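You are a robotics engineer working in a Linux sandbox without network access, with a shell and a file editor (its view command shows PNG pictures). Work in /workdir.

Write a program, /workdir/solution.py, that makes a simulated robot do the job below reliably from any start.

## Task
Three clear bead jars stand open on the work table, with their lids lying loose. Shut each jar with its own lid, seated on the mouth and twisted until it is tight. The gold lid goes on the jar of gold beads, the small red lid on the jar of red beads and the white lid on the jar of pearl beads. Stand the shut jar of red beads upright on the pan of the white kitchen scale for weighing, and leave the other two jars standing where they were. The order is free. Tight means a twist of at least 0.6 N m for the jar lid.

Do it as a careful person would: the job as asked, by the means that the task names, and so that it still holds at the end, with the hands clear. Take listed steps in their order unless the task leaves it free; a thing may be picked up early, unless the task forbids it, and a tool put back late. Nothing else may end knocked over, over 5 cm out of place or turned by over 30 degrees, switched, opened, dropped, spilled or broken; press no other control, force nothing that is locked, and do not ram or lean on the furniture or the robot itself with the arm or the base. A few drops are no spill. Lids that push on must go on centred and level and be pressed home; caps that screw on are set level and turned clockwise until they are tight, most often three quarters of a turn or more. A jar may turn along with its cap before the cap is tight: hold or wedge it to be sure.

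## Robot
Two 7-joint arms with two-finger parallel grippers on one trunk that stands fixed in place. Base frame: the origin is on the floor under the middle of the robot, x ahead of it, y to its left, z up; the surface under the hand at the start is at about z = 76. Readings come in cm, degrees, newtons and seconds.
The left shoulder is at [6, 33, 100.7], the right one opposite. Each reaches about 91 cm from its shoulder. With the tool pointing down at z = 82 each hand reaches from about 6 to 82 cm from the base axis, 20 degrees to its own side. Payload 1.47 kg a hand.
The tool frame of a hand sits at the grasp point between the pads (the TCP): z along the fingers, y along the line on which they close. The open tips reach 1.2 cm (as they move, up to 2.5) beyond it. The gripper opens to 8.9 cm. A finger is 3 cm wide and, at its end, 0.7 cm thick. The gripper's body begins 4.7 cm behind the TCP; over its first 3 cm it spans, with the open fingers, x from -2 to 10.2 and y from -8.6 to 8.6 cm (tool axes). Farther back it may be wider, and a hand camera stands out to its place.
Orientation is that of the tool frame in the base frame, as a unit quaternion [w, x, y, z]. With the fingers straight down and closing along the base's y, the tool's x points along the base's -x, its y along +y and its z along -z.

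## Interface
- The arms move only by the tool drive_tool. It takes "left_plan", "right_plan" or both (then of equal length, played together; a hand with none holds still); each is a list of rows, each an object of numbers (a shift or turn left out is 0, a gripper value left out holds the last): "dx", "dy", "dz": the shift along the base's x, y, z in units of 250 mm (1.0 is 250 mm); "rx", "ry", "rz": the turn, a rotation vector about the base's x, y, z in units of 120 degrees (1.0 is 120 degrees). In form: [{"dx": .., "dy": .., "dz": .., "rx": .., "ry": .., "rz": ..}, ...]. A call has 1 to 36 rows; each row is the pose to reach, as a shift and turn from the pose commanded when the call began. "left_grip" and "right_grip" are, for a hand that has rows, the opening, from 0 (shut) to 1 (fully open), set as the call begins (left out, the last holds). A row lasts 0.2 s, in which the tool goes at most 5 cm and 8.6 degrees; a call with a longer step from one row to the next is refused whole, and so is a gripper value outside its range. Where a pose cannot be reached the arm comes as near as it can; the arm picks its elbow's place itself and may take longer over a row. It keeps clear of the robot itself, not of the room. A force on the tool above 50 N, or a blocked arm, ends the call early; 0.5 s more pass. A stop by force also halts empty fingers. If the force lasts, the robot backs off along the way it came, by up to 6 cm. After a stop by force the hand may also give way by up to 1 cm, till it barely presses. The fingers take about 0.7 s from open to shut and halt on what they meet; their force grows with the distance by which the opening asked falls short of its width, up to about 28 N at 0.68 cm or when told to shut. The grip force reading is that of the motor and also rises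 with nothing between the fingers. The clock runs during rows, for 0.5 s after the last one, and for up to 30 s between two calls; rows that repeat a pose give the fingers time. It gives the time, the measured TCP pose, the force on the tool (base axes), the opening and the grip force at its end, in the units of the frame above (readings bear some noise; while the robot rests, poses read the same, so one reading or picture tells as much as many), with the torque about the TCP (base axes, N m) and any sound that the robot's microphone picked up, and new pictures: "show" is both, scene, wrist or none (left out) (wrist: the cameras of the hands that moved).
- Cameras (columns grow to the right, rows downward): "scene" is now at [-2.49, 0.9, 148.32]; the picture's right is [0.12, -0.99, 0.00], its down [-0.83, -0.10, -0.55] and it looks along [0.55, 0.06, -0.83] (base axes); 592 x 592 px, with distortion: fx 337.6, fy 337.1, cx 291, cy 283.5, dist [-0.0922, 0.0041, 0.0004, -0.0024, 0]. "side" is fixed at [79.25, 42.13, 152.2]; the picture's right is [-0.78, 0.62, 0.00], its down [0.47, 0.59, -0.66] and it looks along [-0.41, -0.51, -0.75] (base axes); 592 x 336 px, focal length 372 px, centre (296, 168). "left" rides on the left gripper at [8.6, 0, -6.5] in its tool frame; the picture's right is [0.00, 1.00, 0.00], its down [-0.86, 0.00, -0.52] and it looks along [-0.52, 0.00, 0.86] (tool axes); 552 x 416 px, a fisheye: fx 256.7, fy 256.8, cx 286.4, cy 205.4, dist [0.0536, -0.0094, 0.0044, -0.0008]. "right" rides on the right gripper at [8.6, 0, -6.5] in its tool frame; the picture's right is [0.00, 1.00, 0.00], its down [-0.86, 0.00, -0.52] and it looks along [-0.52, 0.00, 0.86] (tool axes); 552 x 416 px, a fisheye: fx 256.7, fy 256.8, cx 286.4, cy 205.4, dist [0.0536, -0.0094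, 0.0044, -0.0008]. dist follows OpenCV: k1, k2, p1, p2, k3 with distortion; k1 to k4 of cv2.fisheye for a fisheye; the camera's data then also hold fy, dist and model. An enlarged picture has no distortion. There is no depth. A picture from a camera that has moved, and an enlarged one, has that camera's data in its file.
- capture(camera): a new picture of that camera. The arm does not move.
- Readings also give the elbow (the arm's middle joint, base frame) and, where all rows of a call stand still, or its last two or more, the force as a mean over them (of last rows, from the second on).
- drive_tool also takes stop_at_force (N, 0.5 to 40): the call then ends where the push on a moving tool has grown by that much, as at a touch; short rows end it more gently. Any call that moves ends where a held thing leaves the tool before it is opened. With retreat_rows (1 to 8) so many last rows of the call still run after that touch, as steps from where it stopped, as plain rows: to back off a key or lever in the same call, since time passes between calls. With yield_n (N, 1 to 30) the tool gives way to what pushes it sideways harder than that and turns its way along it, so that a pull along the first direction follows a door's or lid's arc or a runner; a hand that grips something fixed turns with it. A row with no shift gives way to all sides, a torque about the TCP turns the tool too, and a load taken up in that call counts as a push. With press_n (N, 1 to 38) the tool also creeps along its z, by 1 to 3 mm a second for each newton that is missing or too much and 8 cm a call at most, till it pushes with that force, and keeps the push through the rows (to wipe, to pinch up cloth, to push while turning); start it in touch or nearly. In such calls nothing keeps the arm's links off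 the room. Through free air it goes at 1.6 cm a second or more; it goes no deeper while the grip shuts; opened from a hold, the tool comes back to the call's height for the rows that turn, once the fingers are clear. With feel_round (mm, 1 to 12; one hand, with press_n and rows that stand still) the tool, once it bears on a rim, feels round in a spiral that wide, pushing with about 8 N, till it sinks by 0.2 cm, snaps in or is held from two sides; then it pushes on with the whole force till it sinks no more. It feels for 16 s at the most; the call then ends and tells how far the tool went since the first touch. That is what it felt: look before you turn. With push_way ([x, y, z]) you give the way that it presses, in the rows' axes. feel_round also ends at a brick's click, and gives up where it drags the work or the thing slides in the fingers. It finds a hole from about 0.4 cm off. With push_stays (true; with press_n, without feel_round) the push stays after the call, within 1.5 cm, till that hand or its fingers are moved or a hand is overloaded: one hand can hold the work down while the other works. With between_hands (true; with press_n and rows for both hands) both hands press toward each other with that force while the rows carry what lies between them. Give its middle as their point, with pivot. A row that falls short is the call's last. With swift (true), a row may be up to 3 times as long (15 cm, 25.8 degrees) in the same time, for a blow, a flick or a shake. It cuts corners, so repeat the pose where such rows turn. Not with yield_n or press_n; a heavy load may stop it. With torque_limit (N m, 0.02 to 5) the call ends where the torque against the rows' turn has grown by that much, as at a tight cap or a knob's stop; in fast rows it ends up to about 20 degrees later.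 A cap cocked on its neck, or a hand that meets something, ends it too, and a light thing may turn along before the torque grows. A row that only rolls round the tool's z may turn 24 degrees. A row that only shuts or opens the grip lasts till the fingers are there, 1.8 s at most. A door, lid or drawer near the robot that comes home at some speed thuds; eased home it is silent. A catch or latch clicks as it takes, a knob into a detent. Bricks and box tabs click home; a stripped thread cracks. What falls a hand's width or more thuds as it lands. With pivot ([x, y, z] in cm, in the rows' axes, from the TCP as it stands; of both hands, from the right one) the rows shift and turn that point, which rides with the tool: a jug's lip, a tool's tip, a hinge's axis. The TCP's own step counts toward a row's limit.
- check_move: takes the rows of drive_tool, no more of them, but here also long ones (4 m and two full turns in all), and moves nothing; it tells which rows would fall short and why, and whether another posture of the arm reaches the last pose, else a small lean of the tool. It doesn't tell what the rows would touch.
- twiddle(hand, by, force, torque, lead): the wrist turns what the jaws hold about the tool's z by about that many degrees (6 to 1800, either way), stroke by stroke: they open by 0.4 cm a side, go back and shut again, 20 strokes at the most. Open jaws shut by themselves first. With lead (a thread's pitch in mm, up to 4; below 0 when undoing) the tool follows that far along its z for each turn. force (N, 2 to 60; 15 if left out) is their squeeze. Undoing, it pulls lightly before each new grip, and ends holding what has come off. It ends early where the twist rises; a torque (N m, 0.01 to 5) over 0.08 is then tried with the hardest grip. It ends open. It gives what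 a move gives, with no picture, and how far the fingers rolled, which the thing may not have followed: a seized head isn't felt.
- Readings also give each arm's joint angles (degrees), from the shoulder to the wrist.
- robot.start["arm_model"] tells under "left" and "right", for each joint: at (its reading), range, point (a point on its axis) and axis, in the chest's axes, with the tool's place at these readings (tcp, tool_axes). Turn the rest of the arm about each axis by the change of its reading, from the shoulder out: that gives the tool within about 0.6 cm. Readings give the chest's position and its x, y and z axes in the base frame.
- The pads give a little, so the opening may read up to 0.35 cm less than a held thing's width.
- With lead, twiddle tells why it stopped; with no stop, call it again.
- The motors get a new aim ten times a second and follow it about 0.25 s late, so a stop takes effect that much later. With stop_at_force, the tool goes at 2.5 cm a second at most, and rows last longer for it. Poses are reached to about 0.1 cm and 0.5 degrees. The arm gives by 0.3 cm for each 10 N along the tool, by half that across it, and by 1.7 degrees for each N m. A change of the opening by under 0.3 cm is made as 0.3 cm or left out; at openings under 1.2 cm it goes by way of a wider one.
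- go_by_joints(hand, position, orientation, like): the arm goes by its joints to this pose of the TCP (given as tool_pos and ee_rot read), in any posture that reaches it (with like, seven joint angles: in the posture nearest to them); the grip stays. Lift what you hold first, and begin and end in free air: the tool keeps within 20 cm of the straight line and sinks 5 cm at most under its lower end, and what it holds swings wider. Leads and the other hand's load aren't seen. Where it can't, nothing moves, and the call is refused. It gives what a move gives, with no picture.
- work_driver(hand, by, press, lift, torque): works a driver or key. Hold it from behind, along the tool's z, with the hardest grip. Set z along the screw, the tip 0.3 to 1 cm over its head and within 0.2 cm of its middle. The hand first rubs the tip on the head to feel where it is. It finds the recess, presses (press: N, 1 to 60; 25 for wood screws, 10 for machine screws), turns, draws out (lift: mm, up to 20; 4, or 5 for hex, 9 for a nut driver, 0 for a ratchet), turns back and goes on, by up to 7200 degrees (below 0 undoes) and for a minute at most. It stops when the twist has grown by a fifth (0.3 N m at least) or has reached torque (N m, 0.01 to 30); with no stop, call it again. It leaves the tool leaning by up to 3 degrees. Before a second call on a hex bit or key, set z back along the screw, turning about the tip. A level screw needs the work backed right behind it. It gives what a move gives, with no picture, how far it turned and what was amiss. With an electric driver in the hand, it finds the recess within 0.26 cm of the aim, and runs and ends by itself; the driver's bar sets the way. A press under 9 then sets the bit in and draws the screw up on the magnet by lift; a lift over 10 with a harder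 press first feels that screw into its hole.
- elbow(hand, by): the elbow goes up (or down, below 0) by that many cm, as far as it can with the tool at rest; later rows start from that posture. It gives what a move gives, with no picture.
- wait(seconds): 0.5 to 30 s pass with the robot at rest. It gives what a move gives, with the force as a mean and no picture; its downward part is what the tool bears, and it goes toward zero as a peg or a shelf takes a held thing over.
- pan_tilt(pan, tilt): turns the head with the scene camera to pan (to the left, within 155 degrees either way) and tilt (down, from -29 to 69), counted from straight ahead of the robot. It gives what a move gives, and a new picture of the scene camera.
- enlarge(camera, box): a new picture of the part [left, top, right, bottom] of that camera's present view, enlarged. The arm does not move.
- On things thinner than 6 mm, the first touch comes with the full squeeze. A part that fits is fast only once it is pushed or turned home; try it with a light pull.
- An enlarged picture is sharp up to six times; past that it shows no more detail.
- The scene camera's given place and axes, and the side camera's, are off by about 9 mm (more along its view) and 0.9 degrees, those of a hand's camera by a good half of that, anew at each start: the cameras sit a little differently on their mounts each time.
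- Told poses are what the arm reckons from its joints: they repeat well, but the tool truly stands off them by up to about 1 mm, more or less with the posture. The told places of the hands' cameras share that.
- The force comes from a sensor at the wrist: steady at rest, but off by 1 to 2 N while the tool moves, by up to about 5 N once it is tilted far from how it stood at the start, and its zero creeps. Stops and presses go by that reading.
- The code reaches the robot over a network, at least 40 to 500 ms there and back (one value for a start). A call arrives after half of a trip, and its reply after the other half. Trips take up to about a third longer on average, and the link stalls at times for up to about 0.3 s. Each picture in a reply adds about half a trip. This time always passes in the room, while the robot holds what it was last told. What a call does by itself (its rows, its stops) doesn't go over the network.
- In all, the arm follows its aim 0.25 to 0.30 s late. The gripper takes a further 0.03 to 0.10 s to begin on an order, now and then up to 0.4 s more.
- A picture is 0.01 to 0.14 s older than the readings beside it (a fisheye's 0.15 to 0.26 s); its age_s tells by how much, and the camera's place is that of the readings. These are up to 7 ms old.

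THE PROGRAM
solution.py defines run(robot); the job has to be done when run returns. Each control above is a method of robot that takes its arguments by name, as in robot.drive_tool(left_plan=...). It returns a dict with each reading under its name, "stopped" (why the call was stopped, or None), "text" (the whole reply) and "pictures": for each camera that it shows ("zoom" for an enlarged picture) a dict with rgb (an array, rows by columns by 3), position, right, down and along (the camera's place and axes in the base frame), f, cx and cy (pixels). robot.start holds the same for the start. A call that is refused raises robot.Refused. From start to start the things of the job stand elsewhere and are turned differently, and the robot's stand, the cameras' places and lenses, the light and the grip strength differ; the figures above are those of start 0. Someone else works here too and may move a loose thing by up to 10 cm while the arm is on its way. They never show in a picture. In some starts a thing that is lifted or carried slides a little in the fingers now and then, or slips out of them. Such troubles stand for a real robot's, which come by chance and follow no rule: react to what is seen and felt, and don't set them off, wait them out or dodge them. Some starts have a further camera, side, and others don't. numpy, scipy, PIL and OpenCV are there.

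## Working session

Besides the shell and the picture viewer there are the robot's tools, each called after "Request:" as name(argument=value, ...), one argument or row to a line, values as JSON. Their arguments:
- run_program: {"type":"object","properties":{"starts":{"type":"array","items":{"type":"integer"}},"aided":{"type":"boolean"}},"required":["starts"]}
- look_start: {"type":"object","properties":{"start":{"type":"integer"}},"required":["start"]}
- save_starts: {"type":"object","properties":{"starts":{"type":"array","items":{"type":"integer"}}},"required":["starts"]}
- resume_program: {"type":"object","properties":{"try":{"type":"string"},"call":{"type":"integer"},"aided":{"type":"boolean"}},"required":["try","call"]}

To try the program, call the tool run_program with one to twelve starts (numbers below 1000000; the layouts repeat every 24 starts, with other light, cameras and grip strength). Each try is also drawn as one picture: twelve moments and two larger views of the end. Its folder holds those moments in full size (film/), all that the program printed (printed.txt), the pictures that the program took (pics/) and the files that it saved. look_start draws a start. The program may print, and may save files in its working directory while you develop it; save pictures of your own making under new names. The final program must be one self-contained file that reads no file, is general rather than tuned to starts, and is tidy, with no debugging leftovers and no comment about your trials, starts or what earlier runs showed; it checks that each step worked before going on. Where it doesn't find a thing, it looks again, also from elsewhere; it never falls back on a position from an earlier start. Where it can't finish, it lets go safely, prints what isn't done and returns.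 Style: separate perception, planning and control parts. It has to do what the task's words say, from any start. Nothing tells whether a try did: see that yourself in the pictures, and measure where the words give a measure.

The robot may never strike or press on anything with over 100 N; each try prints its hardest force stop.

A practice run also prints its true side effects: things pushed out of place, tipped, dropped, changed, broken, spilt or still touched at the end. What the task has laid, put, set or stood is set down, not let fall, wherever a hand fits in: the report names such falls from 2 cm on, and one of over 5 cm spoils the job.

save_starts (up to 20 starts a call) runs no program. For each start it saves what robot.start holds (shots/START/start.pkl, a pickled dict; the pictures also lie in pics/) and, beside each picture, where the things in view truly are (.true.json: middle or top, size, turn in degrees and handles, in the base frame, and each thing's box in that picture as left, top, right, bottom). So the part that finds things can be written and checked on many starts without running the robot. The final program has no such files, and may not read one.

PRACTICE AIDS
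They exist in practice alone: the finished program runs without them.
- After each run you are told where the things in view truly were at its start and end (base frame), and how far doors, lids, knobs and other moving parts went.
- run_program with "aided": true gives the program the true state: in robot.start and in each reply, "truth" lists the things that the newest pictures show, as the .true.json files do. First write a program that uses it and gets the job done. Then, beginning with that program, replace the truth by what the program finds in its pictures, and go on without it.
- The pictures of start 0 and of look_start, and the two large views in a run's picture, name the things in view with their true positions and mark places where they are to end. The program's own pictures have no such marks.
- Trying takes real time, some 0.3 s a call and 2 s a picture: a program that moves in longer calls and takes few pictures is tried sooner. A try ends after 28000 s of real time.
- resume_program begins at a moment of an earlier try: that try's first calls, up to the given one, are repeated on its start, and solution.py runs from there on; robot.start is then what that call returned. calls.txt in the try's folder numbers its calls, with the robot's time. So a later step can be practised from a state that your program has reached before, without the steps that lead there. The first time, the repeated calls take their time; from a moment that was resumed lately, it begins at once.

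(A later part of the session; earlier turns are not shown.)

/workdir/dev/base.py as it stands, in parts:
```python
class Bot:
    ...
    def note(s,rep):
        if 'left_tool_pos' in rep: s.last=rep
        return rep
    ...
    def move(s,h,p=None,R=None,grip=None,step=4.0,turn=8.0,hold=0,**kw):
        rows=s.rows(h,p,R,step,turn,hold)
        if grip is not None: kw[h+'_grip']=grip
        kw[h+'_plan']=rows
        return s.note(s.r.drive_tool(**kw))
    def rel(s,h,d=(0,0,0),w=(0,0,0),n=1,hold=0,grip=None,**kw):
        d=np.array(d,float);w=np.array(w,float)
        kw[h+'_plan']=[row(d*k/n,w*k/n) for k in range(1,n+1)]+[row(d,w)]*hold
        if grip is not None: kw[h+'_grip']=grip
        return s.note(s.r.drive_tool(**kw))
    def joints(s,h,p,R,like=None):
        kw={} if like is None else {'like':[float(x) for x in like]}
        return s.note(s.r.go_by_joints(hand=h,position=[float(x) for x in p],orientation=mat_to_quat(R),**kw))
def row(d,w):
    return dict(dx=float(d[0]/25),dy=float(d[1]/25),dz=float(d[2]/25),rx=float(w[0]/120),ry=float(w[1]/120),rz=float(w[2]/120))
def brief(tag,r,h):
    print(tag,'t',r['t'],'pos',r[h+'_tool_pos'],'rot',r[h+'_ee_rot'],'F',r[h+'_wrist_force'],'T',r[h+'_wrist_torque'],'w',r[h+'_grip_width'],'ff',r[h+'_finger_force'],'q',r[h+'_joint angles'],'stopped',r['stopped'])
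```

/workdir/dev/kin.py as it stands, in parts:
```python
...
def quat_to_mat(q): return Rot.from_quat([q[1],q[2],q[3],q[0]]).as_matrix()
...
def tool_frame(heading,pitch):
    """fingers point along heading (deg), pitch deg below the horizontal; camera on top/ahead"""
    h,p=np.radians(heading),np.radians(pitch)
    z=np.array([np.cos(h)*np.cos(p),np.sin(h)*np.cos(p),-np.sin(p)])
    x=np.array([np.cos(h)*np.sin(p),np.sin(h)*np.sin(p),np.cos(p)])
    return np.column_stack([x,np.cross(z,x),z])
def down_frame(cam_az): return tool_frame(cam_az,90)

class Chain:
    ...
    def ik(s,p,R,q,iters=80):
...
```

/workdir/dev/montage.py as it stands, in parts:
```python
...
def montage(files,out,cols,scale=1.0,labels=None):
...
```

View /tmp/m.png

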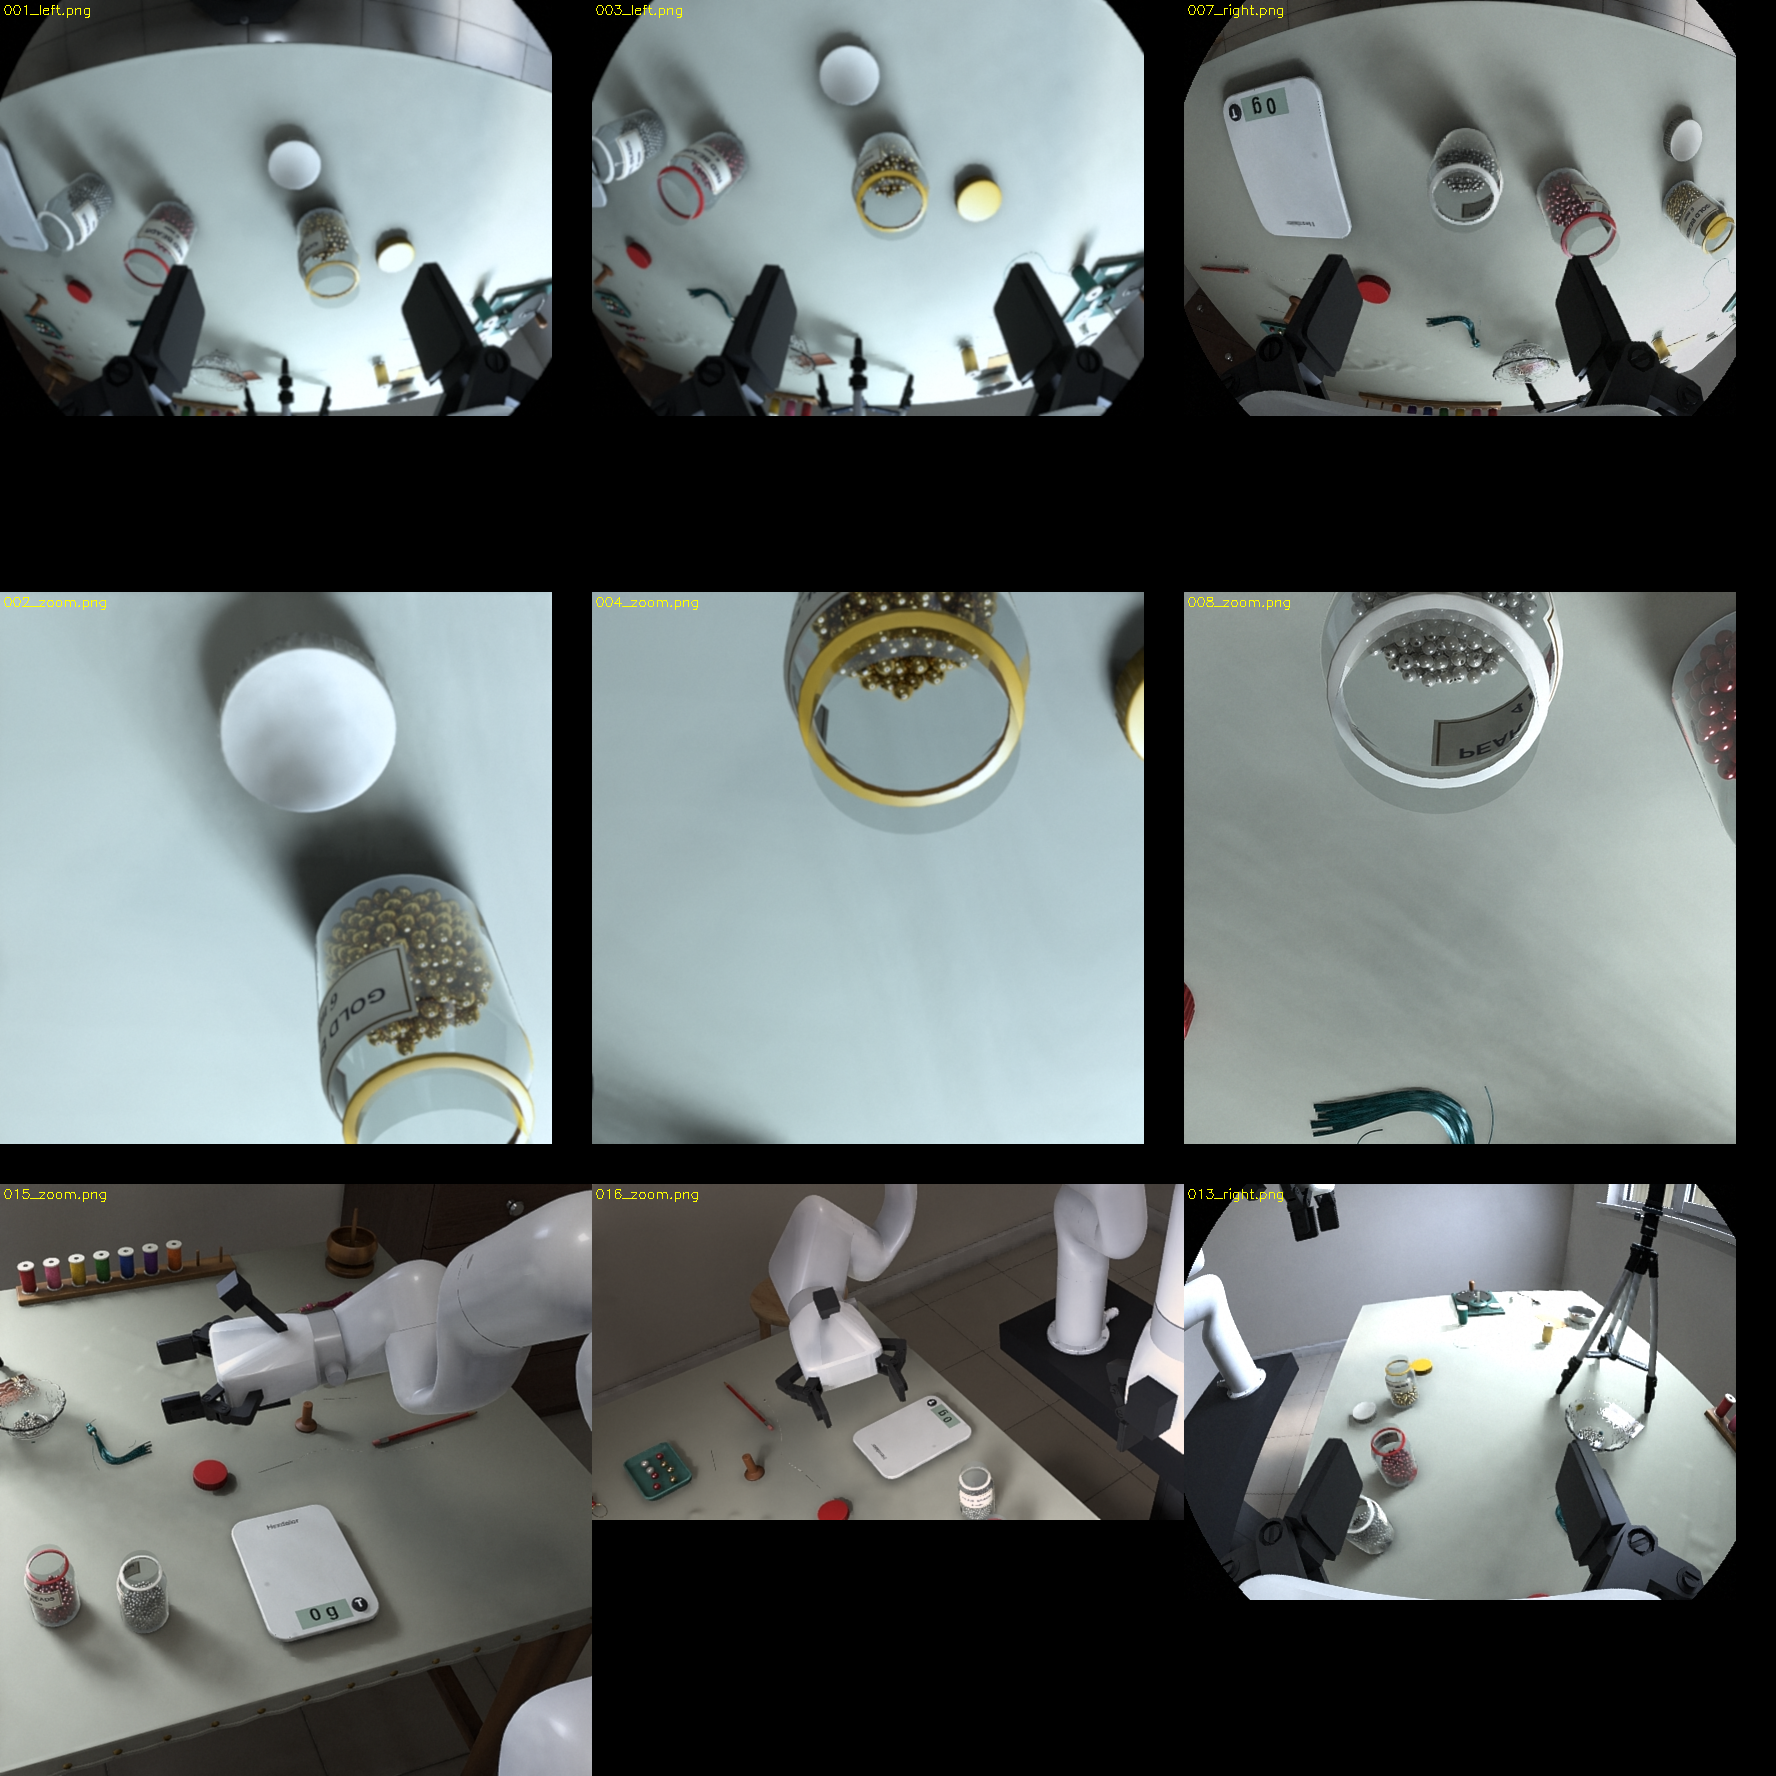

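```bash
cd /workdir; cat > dev/e2.py <<'E'

def run(robot):
    b=Bot(robot)
    b.move('left',[40,24,82])
    for g in (1.0,0.73,0.52,0.3,0.0):
        b.rel('left',grip=g,hold=2)
        r=b.move('left',[40,24,76.5],stop_at_force=3,step=0.25); brief(f'probe {g}',r,'left')
        r=b.note(robot.wait(seconds=0.5)); brief('  wait',r,'left')
        b.move('left',[40,24,80.5])
    b.move('left',[40,24,90],grip=0.75)
    b.joints('left',[46,14,95],down_frame(70))
    brief('turned',b.last,'left')
    b.move('left',[46,14,82],show='wrist')
    r=b.move('left',[46,14,78.5],stop_at_force=4); brief('down',r,'left')
    r=b.rel('left',grip=0.0,hold=3,show='wrist'); brief('gripped',r,'left'); print(r['text'])
    r=b.move('left',[46,14,95],show='wrist'); brief('lifted',r,'left')
    H=tool_frame(70,10); J=np.array([49.1,-8.3,79.6])
    hd=np.array([np.cos(np.radians(70)),np.sin(np.radians(70)),0])
    G=J-hd*1.0
    r=b.joints('right',G-hd*8+[0,0,14],H,like=[0,30,5,137,112,72,-165]); brief('hold0',r,'right')
    r=b.move('right',G-hd*7,H,show='wrist'); brief('hold1',r,'right')
    r=b.move('right',G,H,step=2,show='wrist'); brief('hold2',r,'right')
    r=b.rel('right',grip=0.0,hold=3,show='wrist'); brief('held',r,'right')
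    r=b.move('left',[49.1,-8.3,95],show='both'); brief('over',r,'left')
    for z in (90,88,86):
        for dyaw in (-100,-80,-60,-45,-30,0,30,45,60):
            rows=[row([0,0,0],[0,0,dyaw]),row([0,0,z-95],[0,0,dyaw])]
            print(z,dyaw,robot.check_move(left_plan=rows)['text'])
    r=b.move('left',[49.1,-8.3,88.5],show='wrist'); brief('low',r,'left')
    robot.enlarge(camera='side',box=[200,100,340,230])
    robot.capture(camera='right')
    r=b.move('left',[49.1,-8.3,85],stop_at_force=4,step=0.2); brief('seat',r,'left'); print(r['text'])
    robot.enlarge(camera='side',box=[200,100,340,230])
    robot.enlarge(camera='scene',box=[280,190,420,310])
    r=robot.capture(camera='right'); print([t for t in r['truth'] if 'jar' in t['name']])
E
cat dev/kin.py dev/base.py dev/e2.py > solution.py
```

```text
(no output)
```

Request:
run_program(
  starts=[0],
  aided=true,
)

```text
start 0: the program ran to its end; ended at 86 s after 66 calls; force stops 2, the hardest at 93 N; side effects: pearl jar/cap is still touched; picture: runs/004_start0/film.png
truly, at the start (base frame, cm): gold bead jar middle [53.5, 17.1, 80.4], turned -15.0 degrees; red bead jar middle [52.7, 1.2, 80.4], turned -135.0 degrees; pearl bead jar middle [49.1, -8.3, 80.4], turned 147.0 degrees; kitchen scale pan top [50.8, -27.0, 77.8], turned -90.0 degrees; kitchen scale middle [49.0, -27.0, 76.9], turned -90.0 degrees; kitchen scale tare button middle [42.3, -31.2, 77.9], slid to -0.0 (shut 0.0, open 0.2); jar lid middle [46.0, 14.0, 76.6], turned -90.0 degrees; jar lid middle [67.0, -21.0, 76.6], turned -90.0 degrees; jar lid middle [57.0, 26.0, 76.6], turned -90.0 degrees
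truly, at the end (base frame, cm): gold bead jar middle [53.5, 17.1, 80.4], turned -15.0 degrees; red bead jar middle [52.7, 1.2, 80.4], turned -135.0 degrees; pearl bead jar middle [49.1, -8.3, 80.4], turned 147.0 degrees; kitchen scale pan top [50.8, -27.0, 77.8], turned -90.0 degrees; jar lid middle [49.1, -8.3, 84.8], turned -90.0 degrees; kitchen scale middle [49.0, -27.0, 76.9], turned -90.0 degrees; jar lid middle [67.0, -21.0, 76.6], turned -90.0 degrees; threaded needle middle [66.5, -30.0, 76.0], turned -82.0 degrees; tassel floss middle [74.6, -9.9, 76.1]; tassel floss middle [74.7, -9.7, 76.3]; tassel floss middle [74.7, -9.9, 76.2]; tassel floss middle [74.9, -9.8, 76.3]; tassel floss middle [75.0, -10.0, 76.3]; tassel floss middle [75.2, -10.3, 76.3]; tassel floss middle [75.3, -9.8, 76.3]; floss strand middle [75.2, -6.8, 76.0]
truly, parts that move: kitchen scale tare button slides from 0 (shut) to 2 (open) mm: -0 at the start, -0 to -0 on the way, -0 at the end; lower front lock turns from 0 (shut) to 80 (open) degrees: -0 at the start, -0 to -0 on the way, -0 at the end; upper front lock turns from 0 (shut) to 80 (open) degrees: -0 at the start, -0 to -0 on the way, -0 at the end; front leg foot section slides from 0 (shut) to 150 (open) mm: -0 at the start, -0 to -0 on the way, -0 at the end; front tripod leg turns from -1 (shut) to 16 (open) degrees: -0 at the start, -0 to -0 on the way, -0 at the end
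ow is in reach
88 60 every row is in reach
86 -100 every row is in reach
86 -80 every row is in reach
86 -60 every row is in reach
86 -45 every row is in reach
86 -30 every row is in reach
86 0 every row is in reach
86 30 every row is in reach
86 45 every row is in reach
86 60 every row is in reach
low t 79.7 pos [49.01, -8.27, 88.56] rot [-0.001, 0.819, 0.574, 0.001] F [-0.1, 0.0, 0.3] T [-0.01, -0.01, 0.0] w 4.51 ff 27.4 q [-85.5, -60.8, 100.3, 87.9, 60.1, 82.0, 81.4] stopped None
seat t 84.3 pos [49.09, -8.32, 86.65] rot [-0.001, 0.819, 0.574, 0.001] F [0.2, 0.1, 0.6] T [-0.02, 0.06, -0.01] w 4.51 ff 27.9 q [-85.7, -62.1, 101.7, 88.8, 61.4, 80.3, 80.9] stopped stopped in row 12 (left hand): the force on the tool changed by as much as was asked; the commanded pose now lies on the row's line, as far along as the tool got
t: 84.3
left_tool_pos: [49.09, -8.32, 86.65]
left_ee_rot: [-0.001, 0.819, 0.574, 0.001]
left_wrist_force: [0.2, 0.1, 0.6]
left_wrist_torque: [-0.02, 0.06, -0.01]
left_grip_width: 4.51
left_finger_force: 27.9
left_joint angles: [-85.7, -62.1, 101.7, 88.8, 61.4, 80.3, 80.9]
left_elbow: [9.11, 6.29, 113.5]
right_tool_pos: [46.8, -15.35, 81.71]
right_ee_rot: [-0.364, 0.631, 0.441, 0.524]
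right_wrist_force: [1.2, -0.3, 0.1]
right_wrist_torque: [0.01, 0.05, 0.18]
right_grip_width: 0.0
right_finger_force: 23.1
right_joint angles: [-6.7, 23.8, 0.8, 143.8, 101.7, 76.2, -167.9]
right_elbow: [22.52, -34.9, 125.41]
left joints allow a turn about the tool's z of: [280.0, -90.0]
chest position: [0.01, 0.01, 100.7]
chest axes: [[1.0, 0.0, 0.0], [0.0, 1.0, 0.0], [0.0, 0.0, 1.0]]
head pan, tilt: [6.6, 56.5]
stops so far: 2, the hardest at 93 N
stopped in row 12 (left hand): the force on the tool changed by as much as was asked; the commanded pose now lies on the row's line, as far along as the tool got
[{'name': 'gold bead jar', 'centre': [53.5, 17.1, 80.4], 'size': [5.4, 5.4, 8.8], 'yaw': -15.0, 'tilt': 0, 'foot_top_z': [76.0, 84.8]}, {'name': 'red bead jar', 'centre': [52.7, 1.2, 80.4], 'size': [5.4, 5.4, 8.8], 'yaw': -135.0, 'tilt': 0, 'foot_top_z': [76.0, 84.8]}, {'name': 'pearl bead jar', 'centre': [49.1, -8.3, 80.4], 'size': [5.4, 5.4, 8.8], 'yaw': 147.0, 'tilt': 0, 'foot_top_z': [76.0, 84.8]}, {'name': 'jar lid', 'centre': [49.1, -8.3, 84.8], 'size': [4.6, 4.6, 1.3], 'yaw': -90.0, 'tilt': 0, 'foot_top_z': [84.1, 85.5]}, {'name': 'jar lid', 'centre': [67.0, -21.0, 76.6], 'size': [4.6, 4.6, 1.3], 'yaw': -90.0, 'tilt': 0, 'foot_top_z': [76.0, 77.3]}]
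```

```bash
cd /workdir/runs/004_start0; grep -v -e '^left_' -e '^right_' -e '^chest' -e '^head' -e 'in reach' printed.txt | cut -c1-420 | head -40; ls pics | grep png | tr '\n' ' '
```

```text
probe 1.0 t 9.3 pos [40.01, 23.96, 77.24] rot [0.0, 0.0, 1.0, 0.0] F [0.3, -0.1, 0.3] T [0.02, 0.03, -0.01] w 8.88 ff 0.6 q [39.0, 2.1, -23.8, 153.4, 2.1, 24.7, -166.7] stopped stopped in row 22 (left hand): the force on the tool changed by as much as was asked; the commanded pose now lies on the row's line, as far along as the tool got
  wait t 10.7 pos [40.01, 23.97, 77.24] rot [0.0, 0.0, 1.0, 0.0] F [0.0, 0.1, 0.1] T [-0.02, 0.02, -0.01] w 8.88 ff 0.0 q [39.0, 2.1, -23.8, 153.4, 2.1, 24.7, -166.7] stopped None
probe 0.73 t 16.8 pos [40.0, 24.03, 78.03] rot [0.0, 0.0, 1.0, 0.0] F [0.0, 0.2, 0.8] T [-0.01, 0.01, -0.02] w 6.48 ff 0.1 q [38.7, 0.4, -23.8, 153.3, 0.4, 26.3, -165.5] stopped stopped in row 12 (left hand): the force on the tool changed by as much as was asked; the commanded pose now lies on the row's line, as far along as the tool got
  wait t 18.1 pos [40.0, 24.03, 78.03] rot [0.0, 0.0, 1.0, 0.0] F [0.1, -0.2, 0.1] T [0.02, 0.03, -0.01] w 6.48 ff 0.2 q [38.7, 0.4, -23.8, 153.3, 0.4, 26.3, -165.5] stopped None
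probe 0.52 t 23.9 pos [40.04, 23.97, 78.38] rot [0.0, 0.0, 1.0, 0.0] F [0.2, 0.1, 0.9] T [0.0, 0.05, -0.01] w 4.59 ff 0.4 q [38.4, -0.3, -23.6, 153.2, -0.2, 27.0, -165.0] stopped stopped in row 11 (left hand): the force on the tool changed by as much as was asked; the commanded pose now lies on the row's line, as far along as the tool got
  wait t 25.3 pos [40.03, 23.97, 78.38] rot [0.0, 0.0, 1.0, 0.0] F [0.2, 0.0, 0.2] T [-0.02, 0.02, 0.0] w 4.59 ff 0.2 q [38.4, -0.3, -23.6, 153.2, -0.3, 27.0, -165.0] stopped None
probe 0.3 t 31.0 pos [40.0, 24.01, 78.51] rot [0.0, 0.0, 1.0, 0.0] F [0.0, -0.1, 0.7] T [0.02, 0.05, -0.01] w 2.67 ff 0.2 q [38.1, -0.7, -23.4, 153.2, -0.6, 27.3, -164.8] stopped stopped in row 10 (left hand): the force on the tool changed by as much as was asked; the commanded pose now lies on the row's line, as far along as the tool got
  wait t 32.4 pos [39.99, 24.02, 78.51] rot [0.0, 0.001, 1.0, 0.0] F [0.3, 0.0, -0.1] T [0.0, 0.05, -0.01] w 2.67 ff 0.0 q [38.1, -0.7, -23.4, 153.2, -0.6, 27.3, -164.8] stopped None
probe 0.0 t 38.2 pos [40.06, 23.99, 78.44] rot [0.0, 0.001, 1.0, 0.0] F [-0.2, 0.0, 1.0] T [0.0, -0.01, -0.01] w 0.0 ff 22.7 q [37.9, -0.4, -23.1, 153.2, -0.4, 27.2, -164.9] stopped stopped in row 11 (left hand): the force on the tool changed by as much as was asked; the commanded pose now lies on the row's line, as far along as the tool got
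  wait t 39.6 pos [40.06, 23.99, 78.44] rot [0.0, 0.001, 1.0, 0.0] F [-0.1, -0.1, 0.5] T [0.01, -0.01, 0.0] w 0.0 ff 22.3 q [37.9, -0.4, -23.1, 153.2, -0.4, 27.2, -164.9] stopped None
turned t 47.7 pos [46.01, 14.01, 94.98] rot [-0.001, 0.819, 0.574, 0.001] F [0.0, -0.2, 0.3] T [0.03, 0.0, -0.01] w 6.72 ff 0.1 q [-70.6, -50.9, 76.2, 120.3, 49.7, 80.9, 57.6] stopped None
down t 51.9 pos [45.97, 14.06, 78.44] rot [-0.001, 0.819, 0.574, 0.0] F [-0.1, -0.1, 0.1] T [0.01, -0.02, 0.0] w 6.72 ff 0.1 q [-79.3, -56.3, 99.9, 128.8, 67.2, 62.7, 50.5] stopped None
gripped t 54.0 pos [45.99, 14.02, 78.48] rot [-0.001, 0.819, 0.574, 0.001] F [0.1, -0.1, 0.2] T [0.01, 0.02, 0.0] w 4.51 ff 28.0 q [-79.2, -56.3, 99.8, 128.8, 67.2, 62.6, 50.6] stopped None
t: 54.0
left joints allow a turn about the tool's z of: [260.0, -130.0]
lifted t 56.1 pos [45.95, 14.0, 95.1] rot [-0.001, 0.819, 0.574, 0.001] F [0.0, 0.3, -0.5] T [-0.04, -0.01, -0.01] w 4.51 ff 28.0 q [-70.5, -50.8, 76.0, 120.3, 49.5, 80.9, 57.6] stopped None
hold0 t 59.4 pos [46.0, -16.76, 93.54] rot [-0.37, 0.627, 0.439, 0.527] F [0.6, 0.1, 0.4] T [-0.07, 0.05, 0.09] w 8.88 ff 0.1 q [-2.3, -0.5, -6.2, 150.6, 95.0, 75.7, -149.7] stopped None
hold1 t 61.3 pos [46.32, -15.97, 81.8] rot [-0.369, 0.627, 0.439, 0.527] F [-0.6, -0.7, 4.4] T [-0.36, 0.26, 0.01] w 8.88 ff 0.1 q [-7.6, 24.0, 0.2, 144.2, 100.2, 77.7, -168.3] stopped stopped in row 4 (right hand): the force on the tool passed its limit at 93 N (the readings are from after the stop); the commanded pose is now the measured one
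hold2 t 62.8 pos [46.77, -15.32, 81.67] rot [-0.363, 0.633, 0.441, 0.522] F [1.0, -0.1, 0.4] T [-0.04, 0.05, 0.15] w 8.88 ff 0.0 q [-6.6, 23.7, 0.8, 143.9, 101.7, 75.9, -167.7] stopped stopped in row 3 (right hand): the force on the tool passed its limit at 50 N (the readings are from after the stop); the commanded pose is now the measured one
held t 65.3 pos [46.8, -15.35, 81.71] rot [-0.364, 0.631, 0.441, 0.524] F [1.0, -0.2, 0.2] T [-0.02, 0.05, 0.15] w 0.0 ff 22.5 q [-6.7, 23.8, 0.8, 143.8, 101.7, 76.2, -167.9] stopped None
over t 67.5 pos [49.19, -8.26, 94.98] rot [-0.001, 0.819, 0.574, 0.0] F [0.4, 0.6, 0.0] T [-0.08, 0.04, -0.01] w 4.51 ff 28.0 q [-87.1, -57.0, 97.0, 81.7, 56.2, 88.8, 83.7] stopped None
low t 79.7 pos [49.01, -8.27, 88.56] rot [-0.001, 0.819, 0.574, 0.001] F [-0.1, 0.0, 0.3] T [-0.01, -0.01, 0.0] w 4.51 ff 27.4 q [-85.5, -60.8, 100.3, 87.9, 60.1, 82.0, 81.4] stopped None
seat t 84.3 pos [49.09, -8.32, 86.65] rot [-0.001, 0.819, 0.574, 0.001] F [0.2, 0.1, 0.6] T [-0.02, 0.06, -0.01] w 4.51 ff 27.9 q [-85.7, -62.1, 101.7, 88.8, 61.4, 80.3, 80.9] stopped stopped in row 12 (left hand): the force on the tool changed by as much as was asked; the commanded pose now lies on the row's line, as far along as the tool got
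t: 84.3
left joints allow a turn about the tool's z of: [280.0, -90.0]
stops so far: 2, the hardest at 93 N
stopped in row 12 (left hand): the force on the tool changed by as much as was asked; the commanded pose now lies on the row's line, as far along as the tool got
[{'name': 'gold bead jar', 'centre': [53.5, 17.1, 80.4], 'size': [5.4, 5.4, 8.8], 'yaw': -15.0, 'tilt': 0, 'foot_top_z': [76.0, 84.8]}, {'name': 'red bead jar', 'centre': [52.7, 1.2, 80.4], 'size': [5.4, 5.4, 8.8], 'yaw': -135.0, 'tilt': 0, 'foot_top_z': [76.0, 84.8]}, {'name': 'pearl bead jar', 'centre': [49.1, -8.3, 80.4], 'size': [5.4, 5.4, 8.8], 'yaw': 147.0, 'tilt': 0, 'foot_top_z': [76.0, 84.8]}, {'name': 'jar 
000_left.png 000_right.png 000_scene.png 000_side.png 030_left.png 032_left.png 034_left.png 037_right.png 038_right.png 039_right.png 041_left.png 041_scene.png 071_left.png 072_zoom.png 073_right.png 076_zoom.png 077_zoom.png 078_right.png 
```

View /workdir/runs/004_start0/film.png

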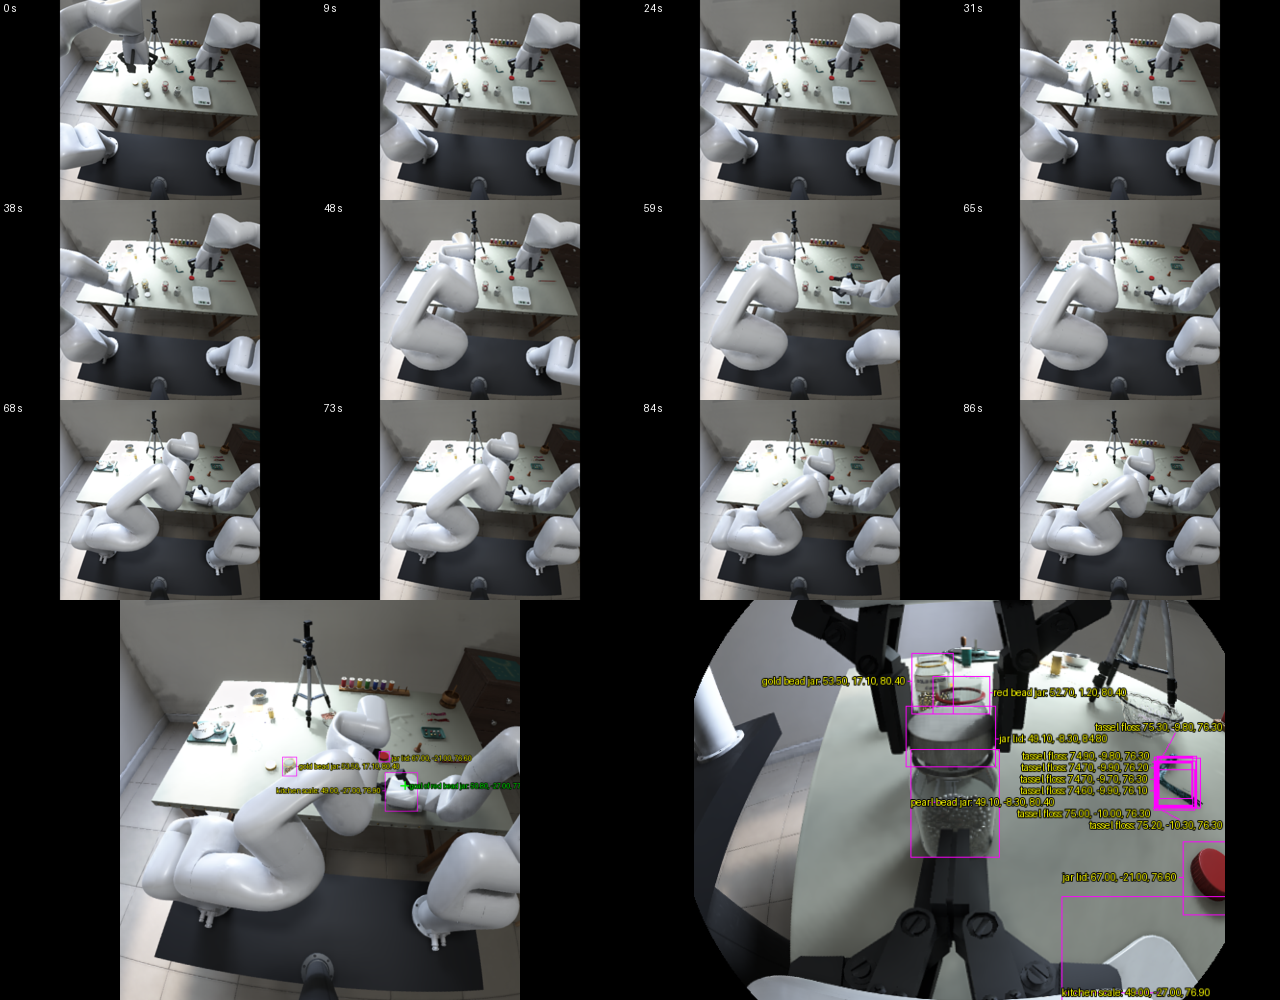

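```bash
cd /workdir; cat > dev/e3.py <<'E'

def zoom_on(robot,sc,p,half=95):
    d=np.array(p)-sc['position']; x=d@sc['right']/(d@sc['along']); y=d@sc['down']/(d@sc['along'])
    k=1+sc['dist'][0]*(x*x+y*y)
    u=sc['cx']+sc['f']*x*k; v=sc['cy']+sc['f']*y*k
    return robot.enlarge(camera='scene',box=[int(u-half),int(v-half),int(u+half),int(v+half)])
def run(robot):
    b=Bot(robot)
    ch={h:Chain(robot.start['arm_model'][h],np.array(robot.start['chest position'])) for h in('left','right')}
    b.move('left',[35,50,108])
    sc=robot.pan_tilt(pan=-15,tilt=40)['pictures']['scene']
    P=np.array([52,-5,108.])
    v=P-sc['position']; v/=np.linalg.norm(v)
    z=np.cross([0,0,1],v); z/=np.linalg.norm(z)
    for k,(name,x,g) in enumerate([('side',np.cross(v,z),1.0),('top',-v,1.0),('top',-v,0.6),('top',-v,0.0),('otherside',-np.cross(v,z),0.52)]):
        R=np.column_stack([x,np.cross(z,x),z])
        if k in (0,1,4):
            like=ch['right'].ik(P,R,[0,10,0,120,90,90,[-160,-70,0,0,20][k]])
            try: b.joints('right',P,R,like)
            except robot.Refused as e: print('refused',e); continue
        r=b.rel('right',grip=g,hold=3); brief(name,r,'right')
        zoom_on(robot,sc,P-z*10,115)
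    b.rel('right',grip=1.0,hold=3)
    like=ch['right'].ik(np.array([52,-39,95.]),tool_frame(90,30),[-30,30,0,130,80,110,-140]); print(like)
    b.joints('right',[52,-39,95],tool_frame(90,30),like)
    for pitch,z0 in ((45,80),(30,81),(20,82),(15,83),(10,84),(5,85),(0,86)):
        b.move('right',[52,-39,z0+2],tool_frame(90,pitch),step=2)
        r=b.note(robot.wait(seconds=0.5)); F0=np.array(r['right_wrist_force']);T0=np.array(r['right_wrist_torque'])
        r=b.move('right',[52,-39,77],stop_at_force=3,step=0.4); brief(f'pitch {pitch}',r,'right')
        r=b.rel('right',[0,0,-0.35],n=3,hold=4); F=np.array(r['right_wrist_force'])-F0;T=np.array(r['right_wrist_torque'])-T0
        print('   F',F,'T',T,'lever',-100*T[1]/F[2],100*T[0]/F[2],r['stopped'])
        b.rel('right',[0,0,4],n=2)
E
cat dev/kin.py dev/base.py dev/e3.py > solution.py
```

```text
(no output)
```

Request:
run_program(
  starts=[0],
)

```text
start 0: the program ran to its end; ended at 112 s after 52 calls; force stops 0; side effects: none; picture: runs/005_start0/film.png
truly, at the start (base frame, cm): gold bead jar middle [53.5, 17.1, 80.4], turned -15.0 degrees; red bead jar middle [52.7, 1.2, 80.4], turned -135.0 degrees; pearl bead jar middle [49.1, -8.3, 80.4], turned 147.0 degrees; kitchen scale pan top [50.8, -27.0, 77.8], turned -90.0 degrees; kitchen scale middle [49.0, -27.0, 76.9], turned -90.0 degrees; kitchen scale tare button middle [42.3, -31.2, 77.9], slid to -0.0 (shut 0.0, open 0.2); jar lid middle [46.0, 14.0, 76.6], turned -90.0 degrees; jar lid middle [67.0, -21.0, 76.6], turned -90.0 degrees; jar lid middle [57.0, 26.0, 76.6], turned -90.0 degrees
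truly, at the end (base frame, cm): gold bead jar middle [53.5, 17.1, 80.4], turned -15.0 degrees; red bead jar middle [52.7, 1.2, 80.4], turned -135.0 degrees; pearl bead jar middle [49.1, -8.3, 80.4], turned 147.0 degrees; kitchen scale pan top [50.8, -27.0, 77.8], turned -90.0 degrees; kitchen scale tare button middle [42.3, -31.2, 77.9], slid to -0.0 (shut 0.0, open 0.2); kitchen scale middle [49.0, -27.0, 76.9], turned -90.0 degrees; beading thread middle [66.1, -42.5, 76.0]; threaded needle middle [66.5, -30.0, 76.0], turned -82.0 degrees; pencil middle [67.5, -53.0, 76.4], turned -84.0 degrees; needle stand middle [73.0, -37.0, 78.1], turned -90.0 degrees; jar lid middle [67.0, -21.0, 76.6], turned -90.0 degrees; bead tray middle [85.0, -46.5, 76.7], turned -86.0 degrees; tassel floss middle [75.2, -10.3, 76.3]; tassel floss middle [74.6, -9.9, 76.1]; tassel floss middle [74.7, -9.9, 76.2]; tassel floss middle [75.0, -10.0, 76.3]
truly, parts that move: kitchen scale tare button slides from 0 (shut) to 2 (open) mm: -0 at the start, -0 to -0 on the way, -0 at the end; front tripod leg turns from -1 (shut) to 16 (open) degrees: -0 at the start, -0 to -0 on the way, -0 at the end; upper front lock turns from 0 (shut) to 80 (open) degrees: -0 at the start, -0 to -0 on the way, -0 at the end; front leg foot section slides from 0 (shut) to 150 (open) mm: -0 at the start, -0 to -0 on the way, -0 at the end
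.0 q [-27.7, 40.0, -2.3, 105.4, 50.9, 81.3, -150.7] stopped stopped in row 15 (right hand): the force on the tool changed by as much as was asked; the commanded pose now lies on the row's line, as far along as the tool got
   F [-2.4  0.5  7.4] T [ 0.01  0.08 -0.02] lever -1.0810810810810811 0.1351351351351351 None
pitch 20 t 65.2 pos [52.04, -39.03, 78.36] rot [-0.405, 0.58, 0.579, 0.406] F [0.8, -0.4, 0.7] T [-0.08, 0.05, 0.13] w 8.88 ff 0.0 q [-32.3, 46.0, 0.0, 100.1, 52.6, 89.7, -151.9] stopped stopped in row 17 (right hand): the force on the tool changed by as much as was asked; the commanded pose now lies on the row's line, as far along as the tool got
   F [-1.5  0.7  5.2] T [-0.47  0.11 -0.12] lever -2.1153846153846154 -9.038461538461538 None
pitch 15 t 75.7 pos [52.01, -39.03, 79.26] rot [-0.43, 0.559, 0.56, 0.433] F [0.5, -0.5, 0.5] T [-0.06, 0.03, 0.08] w 8.88 ff 0.1 q [-35.1, 48.5, 1.8, 97.8, 53.2, 94.1, -152.0] stopped stopped in row 17 (right hand): the force on the tool changed by as much as was asked; the commanded pose now lies on the row's line, as far along as the tool got
   F [-1.5  0.7  6. ] T [-0.51  0.15 -0.15] lever -2.5 -8.5 None
pitch 10 t 86.4 pos [52.07, -39.05, 79.98] rot [-0.453, 0.542, 0.544, 0.453] F [0.9, -0.5, 0.5] T [-0.07, 0.04, 0.14] w 8.88 ff 0.1 q [-37.2, 50.9, 3.6, 95.4, 53.3, 97.6, -151.3] stopped stopped in row 17 (right hand): the force on the tool changed by as much as was asked; the commanded pose now lies on the row's line, as far along as the tool got
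   F [-0.4  0.6  7.3] T [-0.65  0.12 -0.06] lever -1.643835616438356 -8.904109589041095 None
pitch 5 t 97.0 pos [52.02, -38.97, 80.83] rot [-0.478, 0.522, 0.52, 0.478] F [0.7, -0.4, 0.2] T [-0.03, 0.03, 0.12] w 8.88 ff 0.1 q [-39.7, 53.5, 5.6, 93.6, 54.1, 101.3, -150.7] stopped stopped in row 17 (right hand): the force on the tool changed by as much as was asked; the commanded pose now lies on the row's line, as far along as the tool got
   F [-2.6  1.6  6.3] T [-0.49  0.06 -0.2 ] lever -0.9523809523809526 -7.777777777777778 None
pitch 0 t 108.0 pos [52.01, -39.03, 81.5] rot [-0.498, 0.501, 0.501, 0.5] F [0.7, -0.3, 0.8] T [-0.11, 0.04, 0.12] w 8.88 ff 0.0 q [-41.8, 56.1, 7.6, 91.6, 54.5, 104.5, -150.2] stopped stopped in row 19 (right hand): the force on the tool changed by as much as was asked; the commanded pose now lies on the row's line, as far along as the tool got
   F [-1.8  0.7  7.3] T [-0.62  0.2  -0.15] lever -2.73972602739726 -8.493150684931507 None
```

```bash
cd /workdir/runs/005_start0; cut -c1-190 printed.txt | head -12; cat > /workdir/dev/camlib.py <<'E'
import json,numpy as np,cv2
def load(path):
    c=json.load(open(path.replace('.png','.json')))
    c={k:(np.array(v) if isinstance(v,list) else v) for k,v in c.items()}
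    c['rgb']=cv2.imread(path)[:,:,::-1].copy(); return c
def project(c,P):
    d=np.asarray(P,float)-c['position']; X,Y,Z=d@c['right'],d@c['down'],d@c['along']
    m=c.get('model')
    if m=='fisheye':
        r=np.hypot(X,Y); th=np.arctan2(r,Z); k=c['dist']; t2=th*th
        s=th*(1+t2*(k[0]+t2*(k[1]+t2*(k[2]+t2*k[3]))))/np.maximum(r,1e-9); x,y=X*s,Y*s
    else:
        x,y=X/Z,Y/Z
        if m=='radial':
            k1,k2,p1,p2,k3=c['dist']; r2=x*x+y*y; s=1+r2*(k1+r2*(k2+r2*k3))
            x,y=x*s+2*p1*x*y+p2*(r2+2*x*x),y*s+p1*(r2+2*y*y)+2*p2*x*y
    return np.stack([c['cx']+c['f']*x,c['cy']+c.get('fy',c['f'])*y],-1)
E
cat > /tmp/t.py <<'E'
import sys,re,glob; sys.path.insert(0,'/workdir/dev')
from camlib import *; from kin import *; from montage import montage
L=[l for l in open('printed.txt') if re.match('(side|top|otherside) ',l)]
Z=sorted(glob.glob('pics/*zoom.png')); out=[]
for l,f in zip(L,Z):
    p=np.array(eval(re.search(r'pos (\[.*?\])',l)[1])); R=quat_to_mat(eval(re.search(r'rot (\[.*?\])',l)[1])); c=load(f)
    ax=0 if 'side' in l.split()[0] else 1
    s=22; zz,aa=np.meshgrid(np.arange(5,-33,-1/s),np.arange(13,-12,-1/s))
    P=p+zz[...,None]*R[:,2]+aa[...,None]*R[:,ax]
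    uv=project(c,P).astype(np.float32)
    im=cv2.remap((255*(c['rgb'][:,:,::-1]/255.)**0.7).astype(np.uint8),uv[...,0],uv[...,1],cv2.INTER_CUBIC)
    for z in range(4,-33,-2):
        x=int((5-z)*s); im[::3,x]=(0,255,0) if z else (0,0,255); cv2.putText(im,str(z),(x+2,im.shape[0]-4),0,0.4,(0,255,255))
    for a in range(12,-12,-2):
        y=int((13-a)*s); im[y,::3]=(0,255,0) if a else (0,0,255); cv2.putText(im,str(a),(2,y-2),0,0.4,(0,255,255))
    out.append(im)
montage(out,'/tmp/m.png',2)
E
python3 /tmp/t.py
```

```text
side t 9.5 pos [52.01, -5.02, 107.97] rot [-0.629, 0.645, 0.293, 0.321] F [0.8, -0.6, 0.2] T [-0.03, 0.03, 0.12] w 8.88 ff 0.1 q [5.0, 5.9, 0.2, 124.6, 95.0, 84.0, -92.1] stopped None
top t 14.9 pos [51.99, -5.01, 108.0] rot [-0.22, 0.253, 0.661, 0.672] F [0.6, -0.5, -0.1] T [0.01, 0.02, 0.09] w 8.88 ff 0.0 q [111.3, -62.3, -83.1, 128.6, 46.9, 30.5, -164.8] stopped None
top t 17.6 pos [51.99, -5.01, 108.0] rot [-0.22, 0.253, 0.661, 0.672] F [0.6, -0.4, -0.2] T [0.03, 0.03, 0.1] w 5.29 ff 0.1 q [111.3, -62.3, -83.1, 128.6, 46.9, 30.5, -164.8] stopped None
top t 20.2 pos [51.99, -5.01, 108.0] rot [-0.22, 0.253, 0.661, 0.672] F [0.6, -0.4, -0.2] T [0.03, 0.03, 0.09] w 0.0 ff 22.8 q [111.3, -62.3, -83.1, 128.6, 46.9, 30.5, -164.8] stopped None
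otherside t 28.9 pos [51.99, -4.99, 108.01] rot [0.32, -0.291, 0.645, 0.629] F [0.7, -0.2, 0.3] T [-0.05, 0.04, 0.11] w 4.59 ff 0.0 q [3.6, 5.8, 1.7, 124.6, 95.0, 83.8, 88.0] stopped None
[ -25.0435969    21.24348073   -7.10114745  105.04440747   49.63235975
   95.28870408 -137.44316608]
pitch 45 t 44.3 pos [52.02, -38.97, 77.96] rot [-0.271, 0.654, 0.653, 0.269] F [-0.5, -0.2, 1.3] T [-0.03, -0.03, 0.02] w 8.88 ff 0.1 q [-20.2, 31.0, -4.9, 113.3, 46.7, 67.6, -145.7] stopped
   F [-3.   0.1  7. ] T [ 0.07 -0.04 -0.06] lever 0.5714285714285714 1.0000000000000002 None
pitch 30 t 54.7 pos [52.02, -39.01, 77.95] rot [-0.354, 0.612, 0.613, 0.353] F [0.4, -0.3, 1.0] T [-0.08, 0.04, 0.06] w 8.88 ff 0.0 q [-27.7, 40.0, -2.3, 105.4, 50.9, 81.3, -150.7] stopped s
   F [-2.4  0.5  7.4] T [ 0.01  0.08 -0.02] lever -1.0810810810810811 0.1351351351351351 None
pitch 20 t 65.2 pos [52.04, -39.03, 78.36] rot [-0.405, 0.58, 0.579, 0.406] F [0.8, -0.4, 0.7] T [-0.08, 0.05, 0.13] w 8.88 ff 0.0 q [-32.3, 46.0, 0.0, 100.1, 52.6, 89.7, -151.9] stopped sto
```

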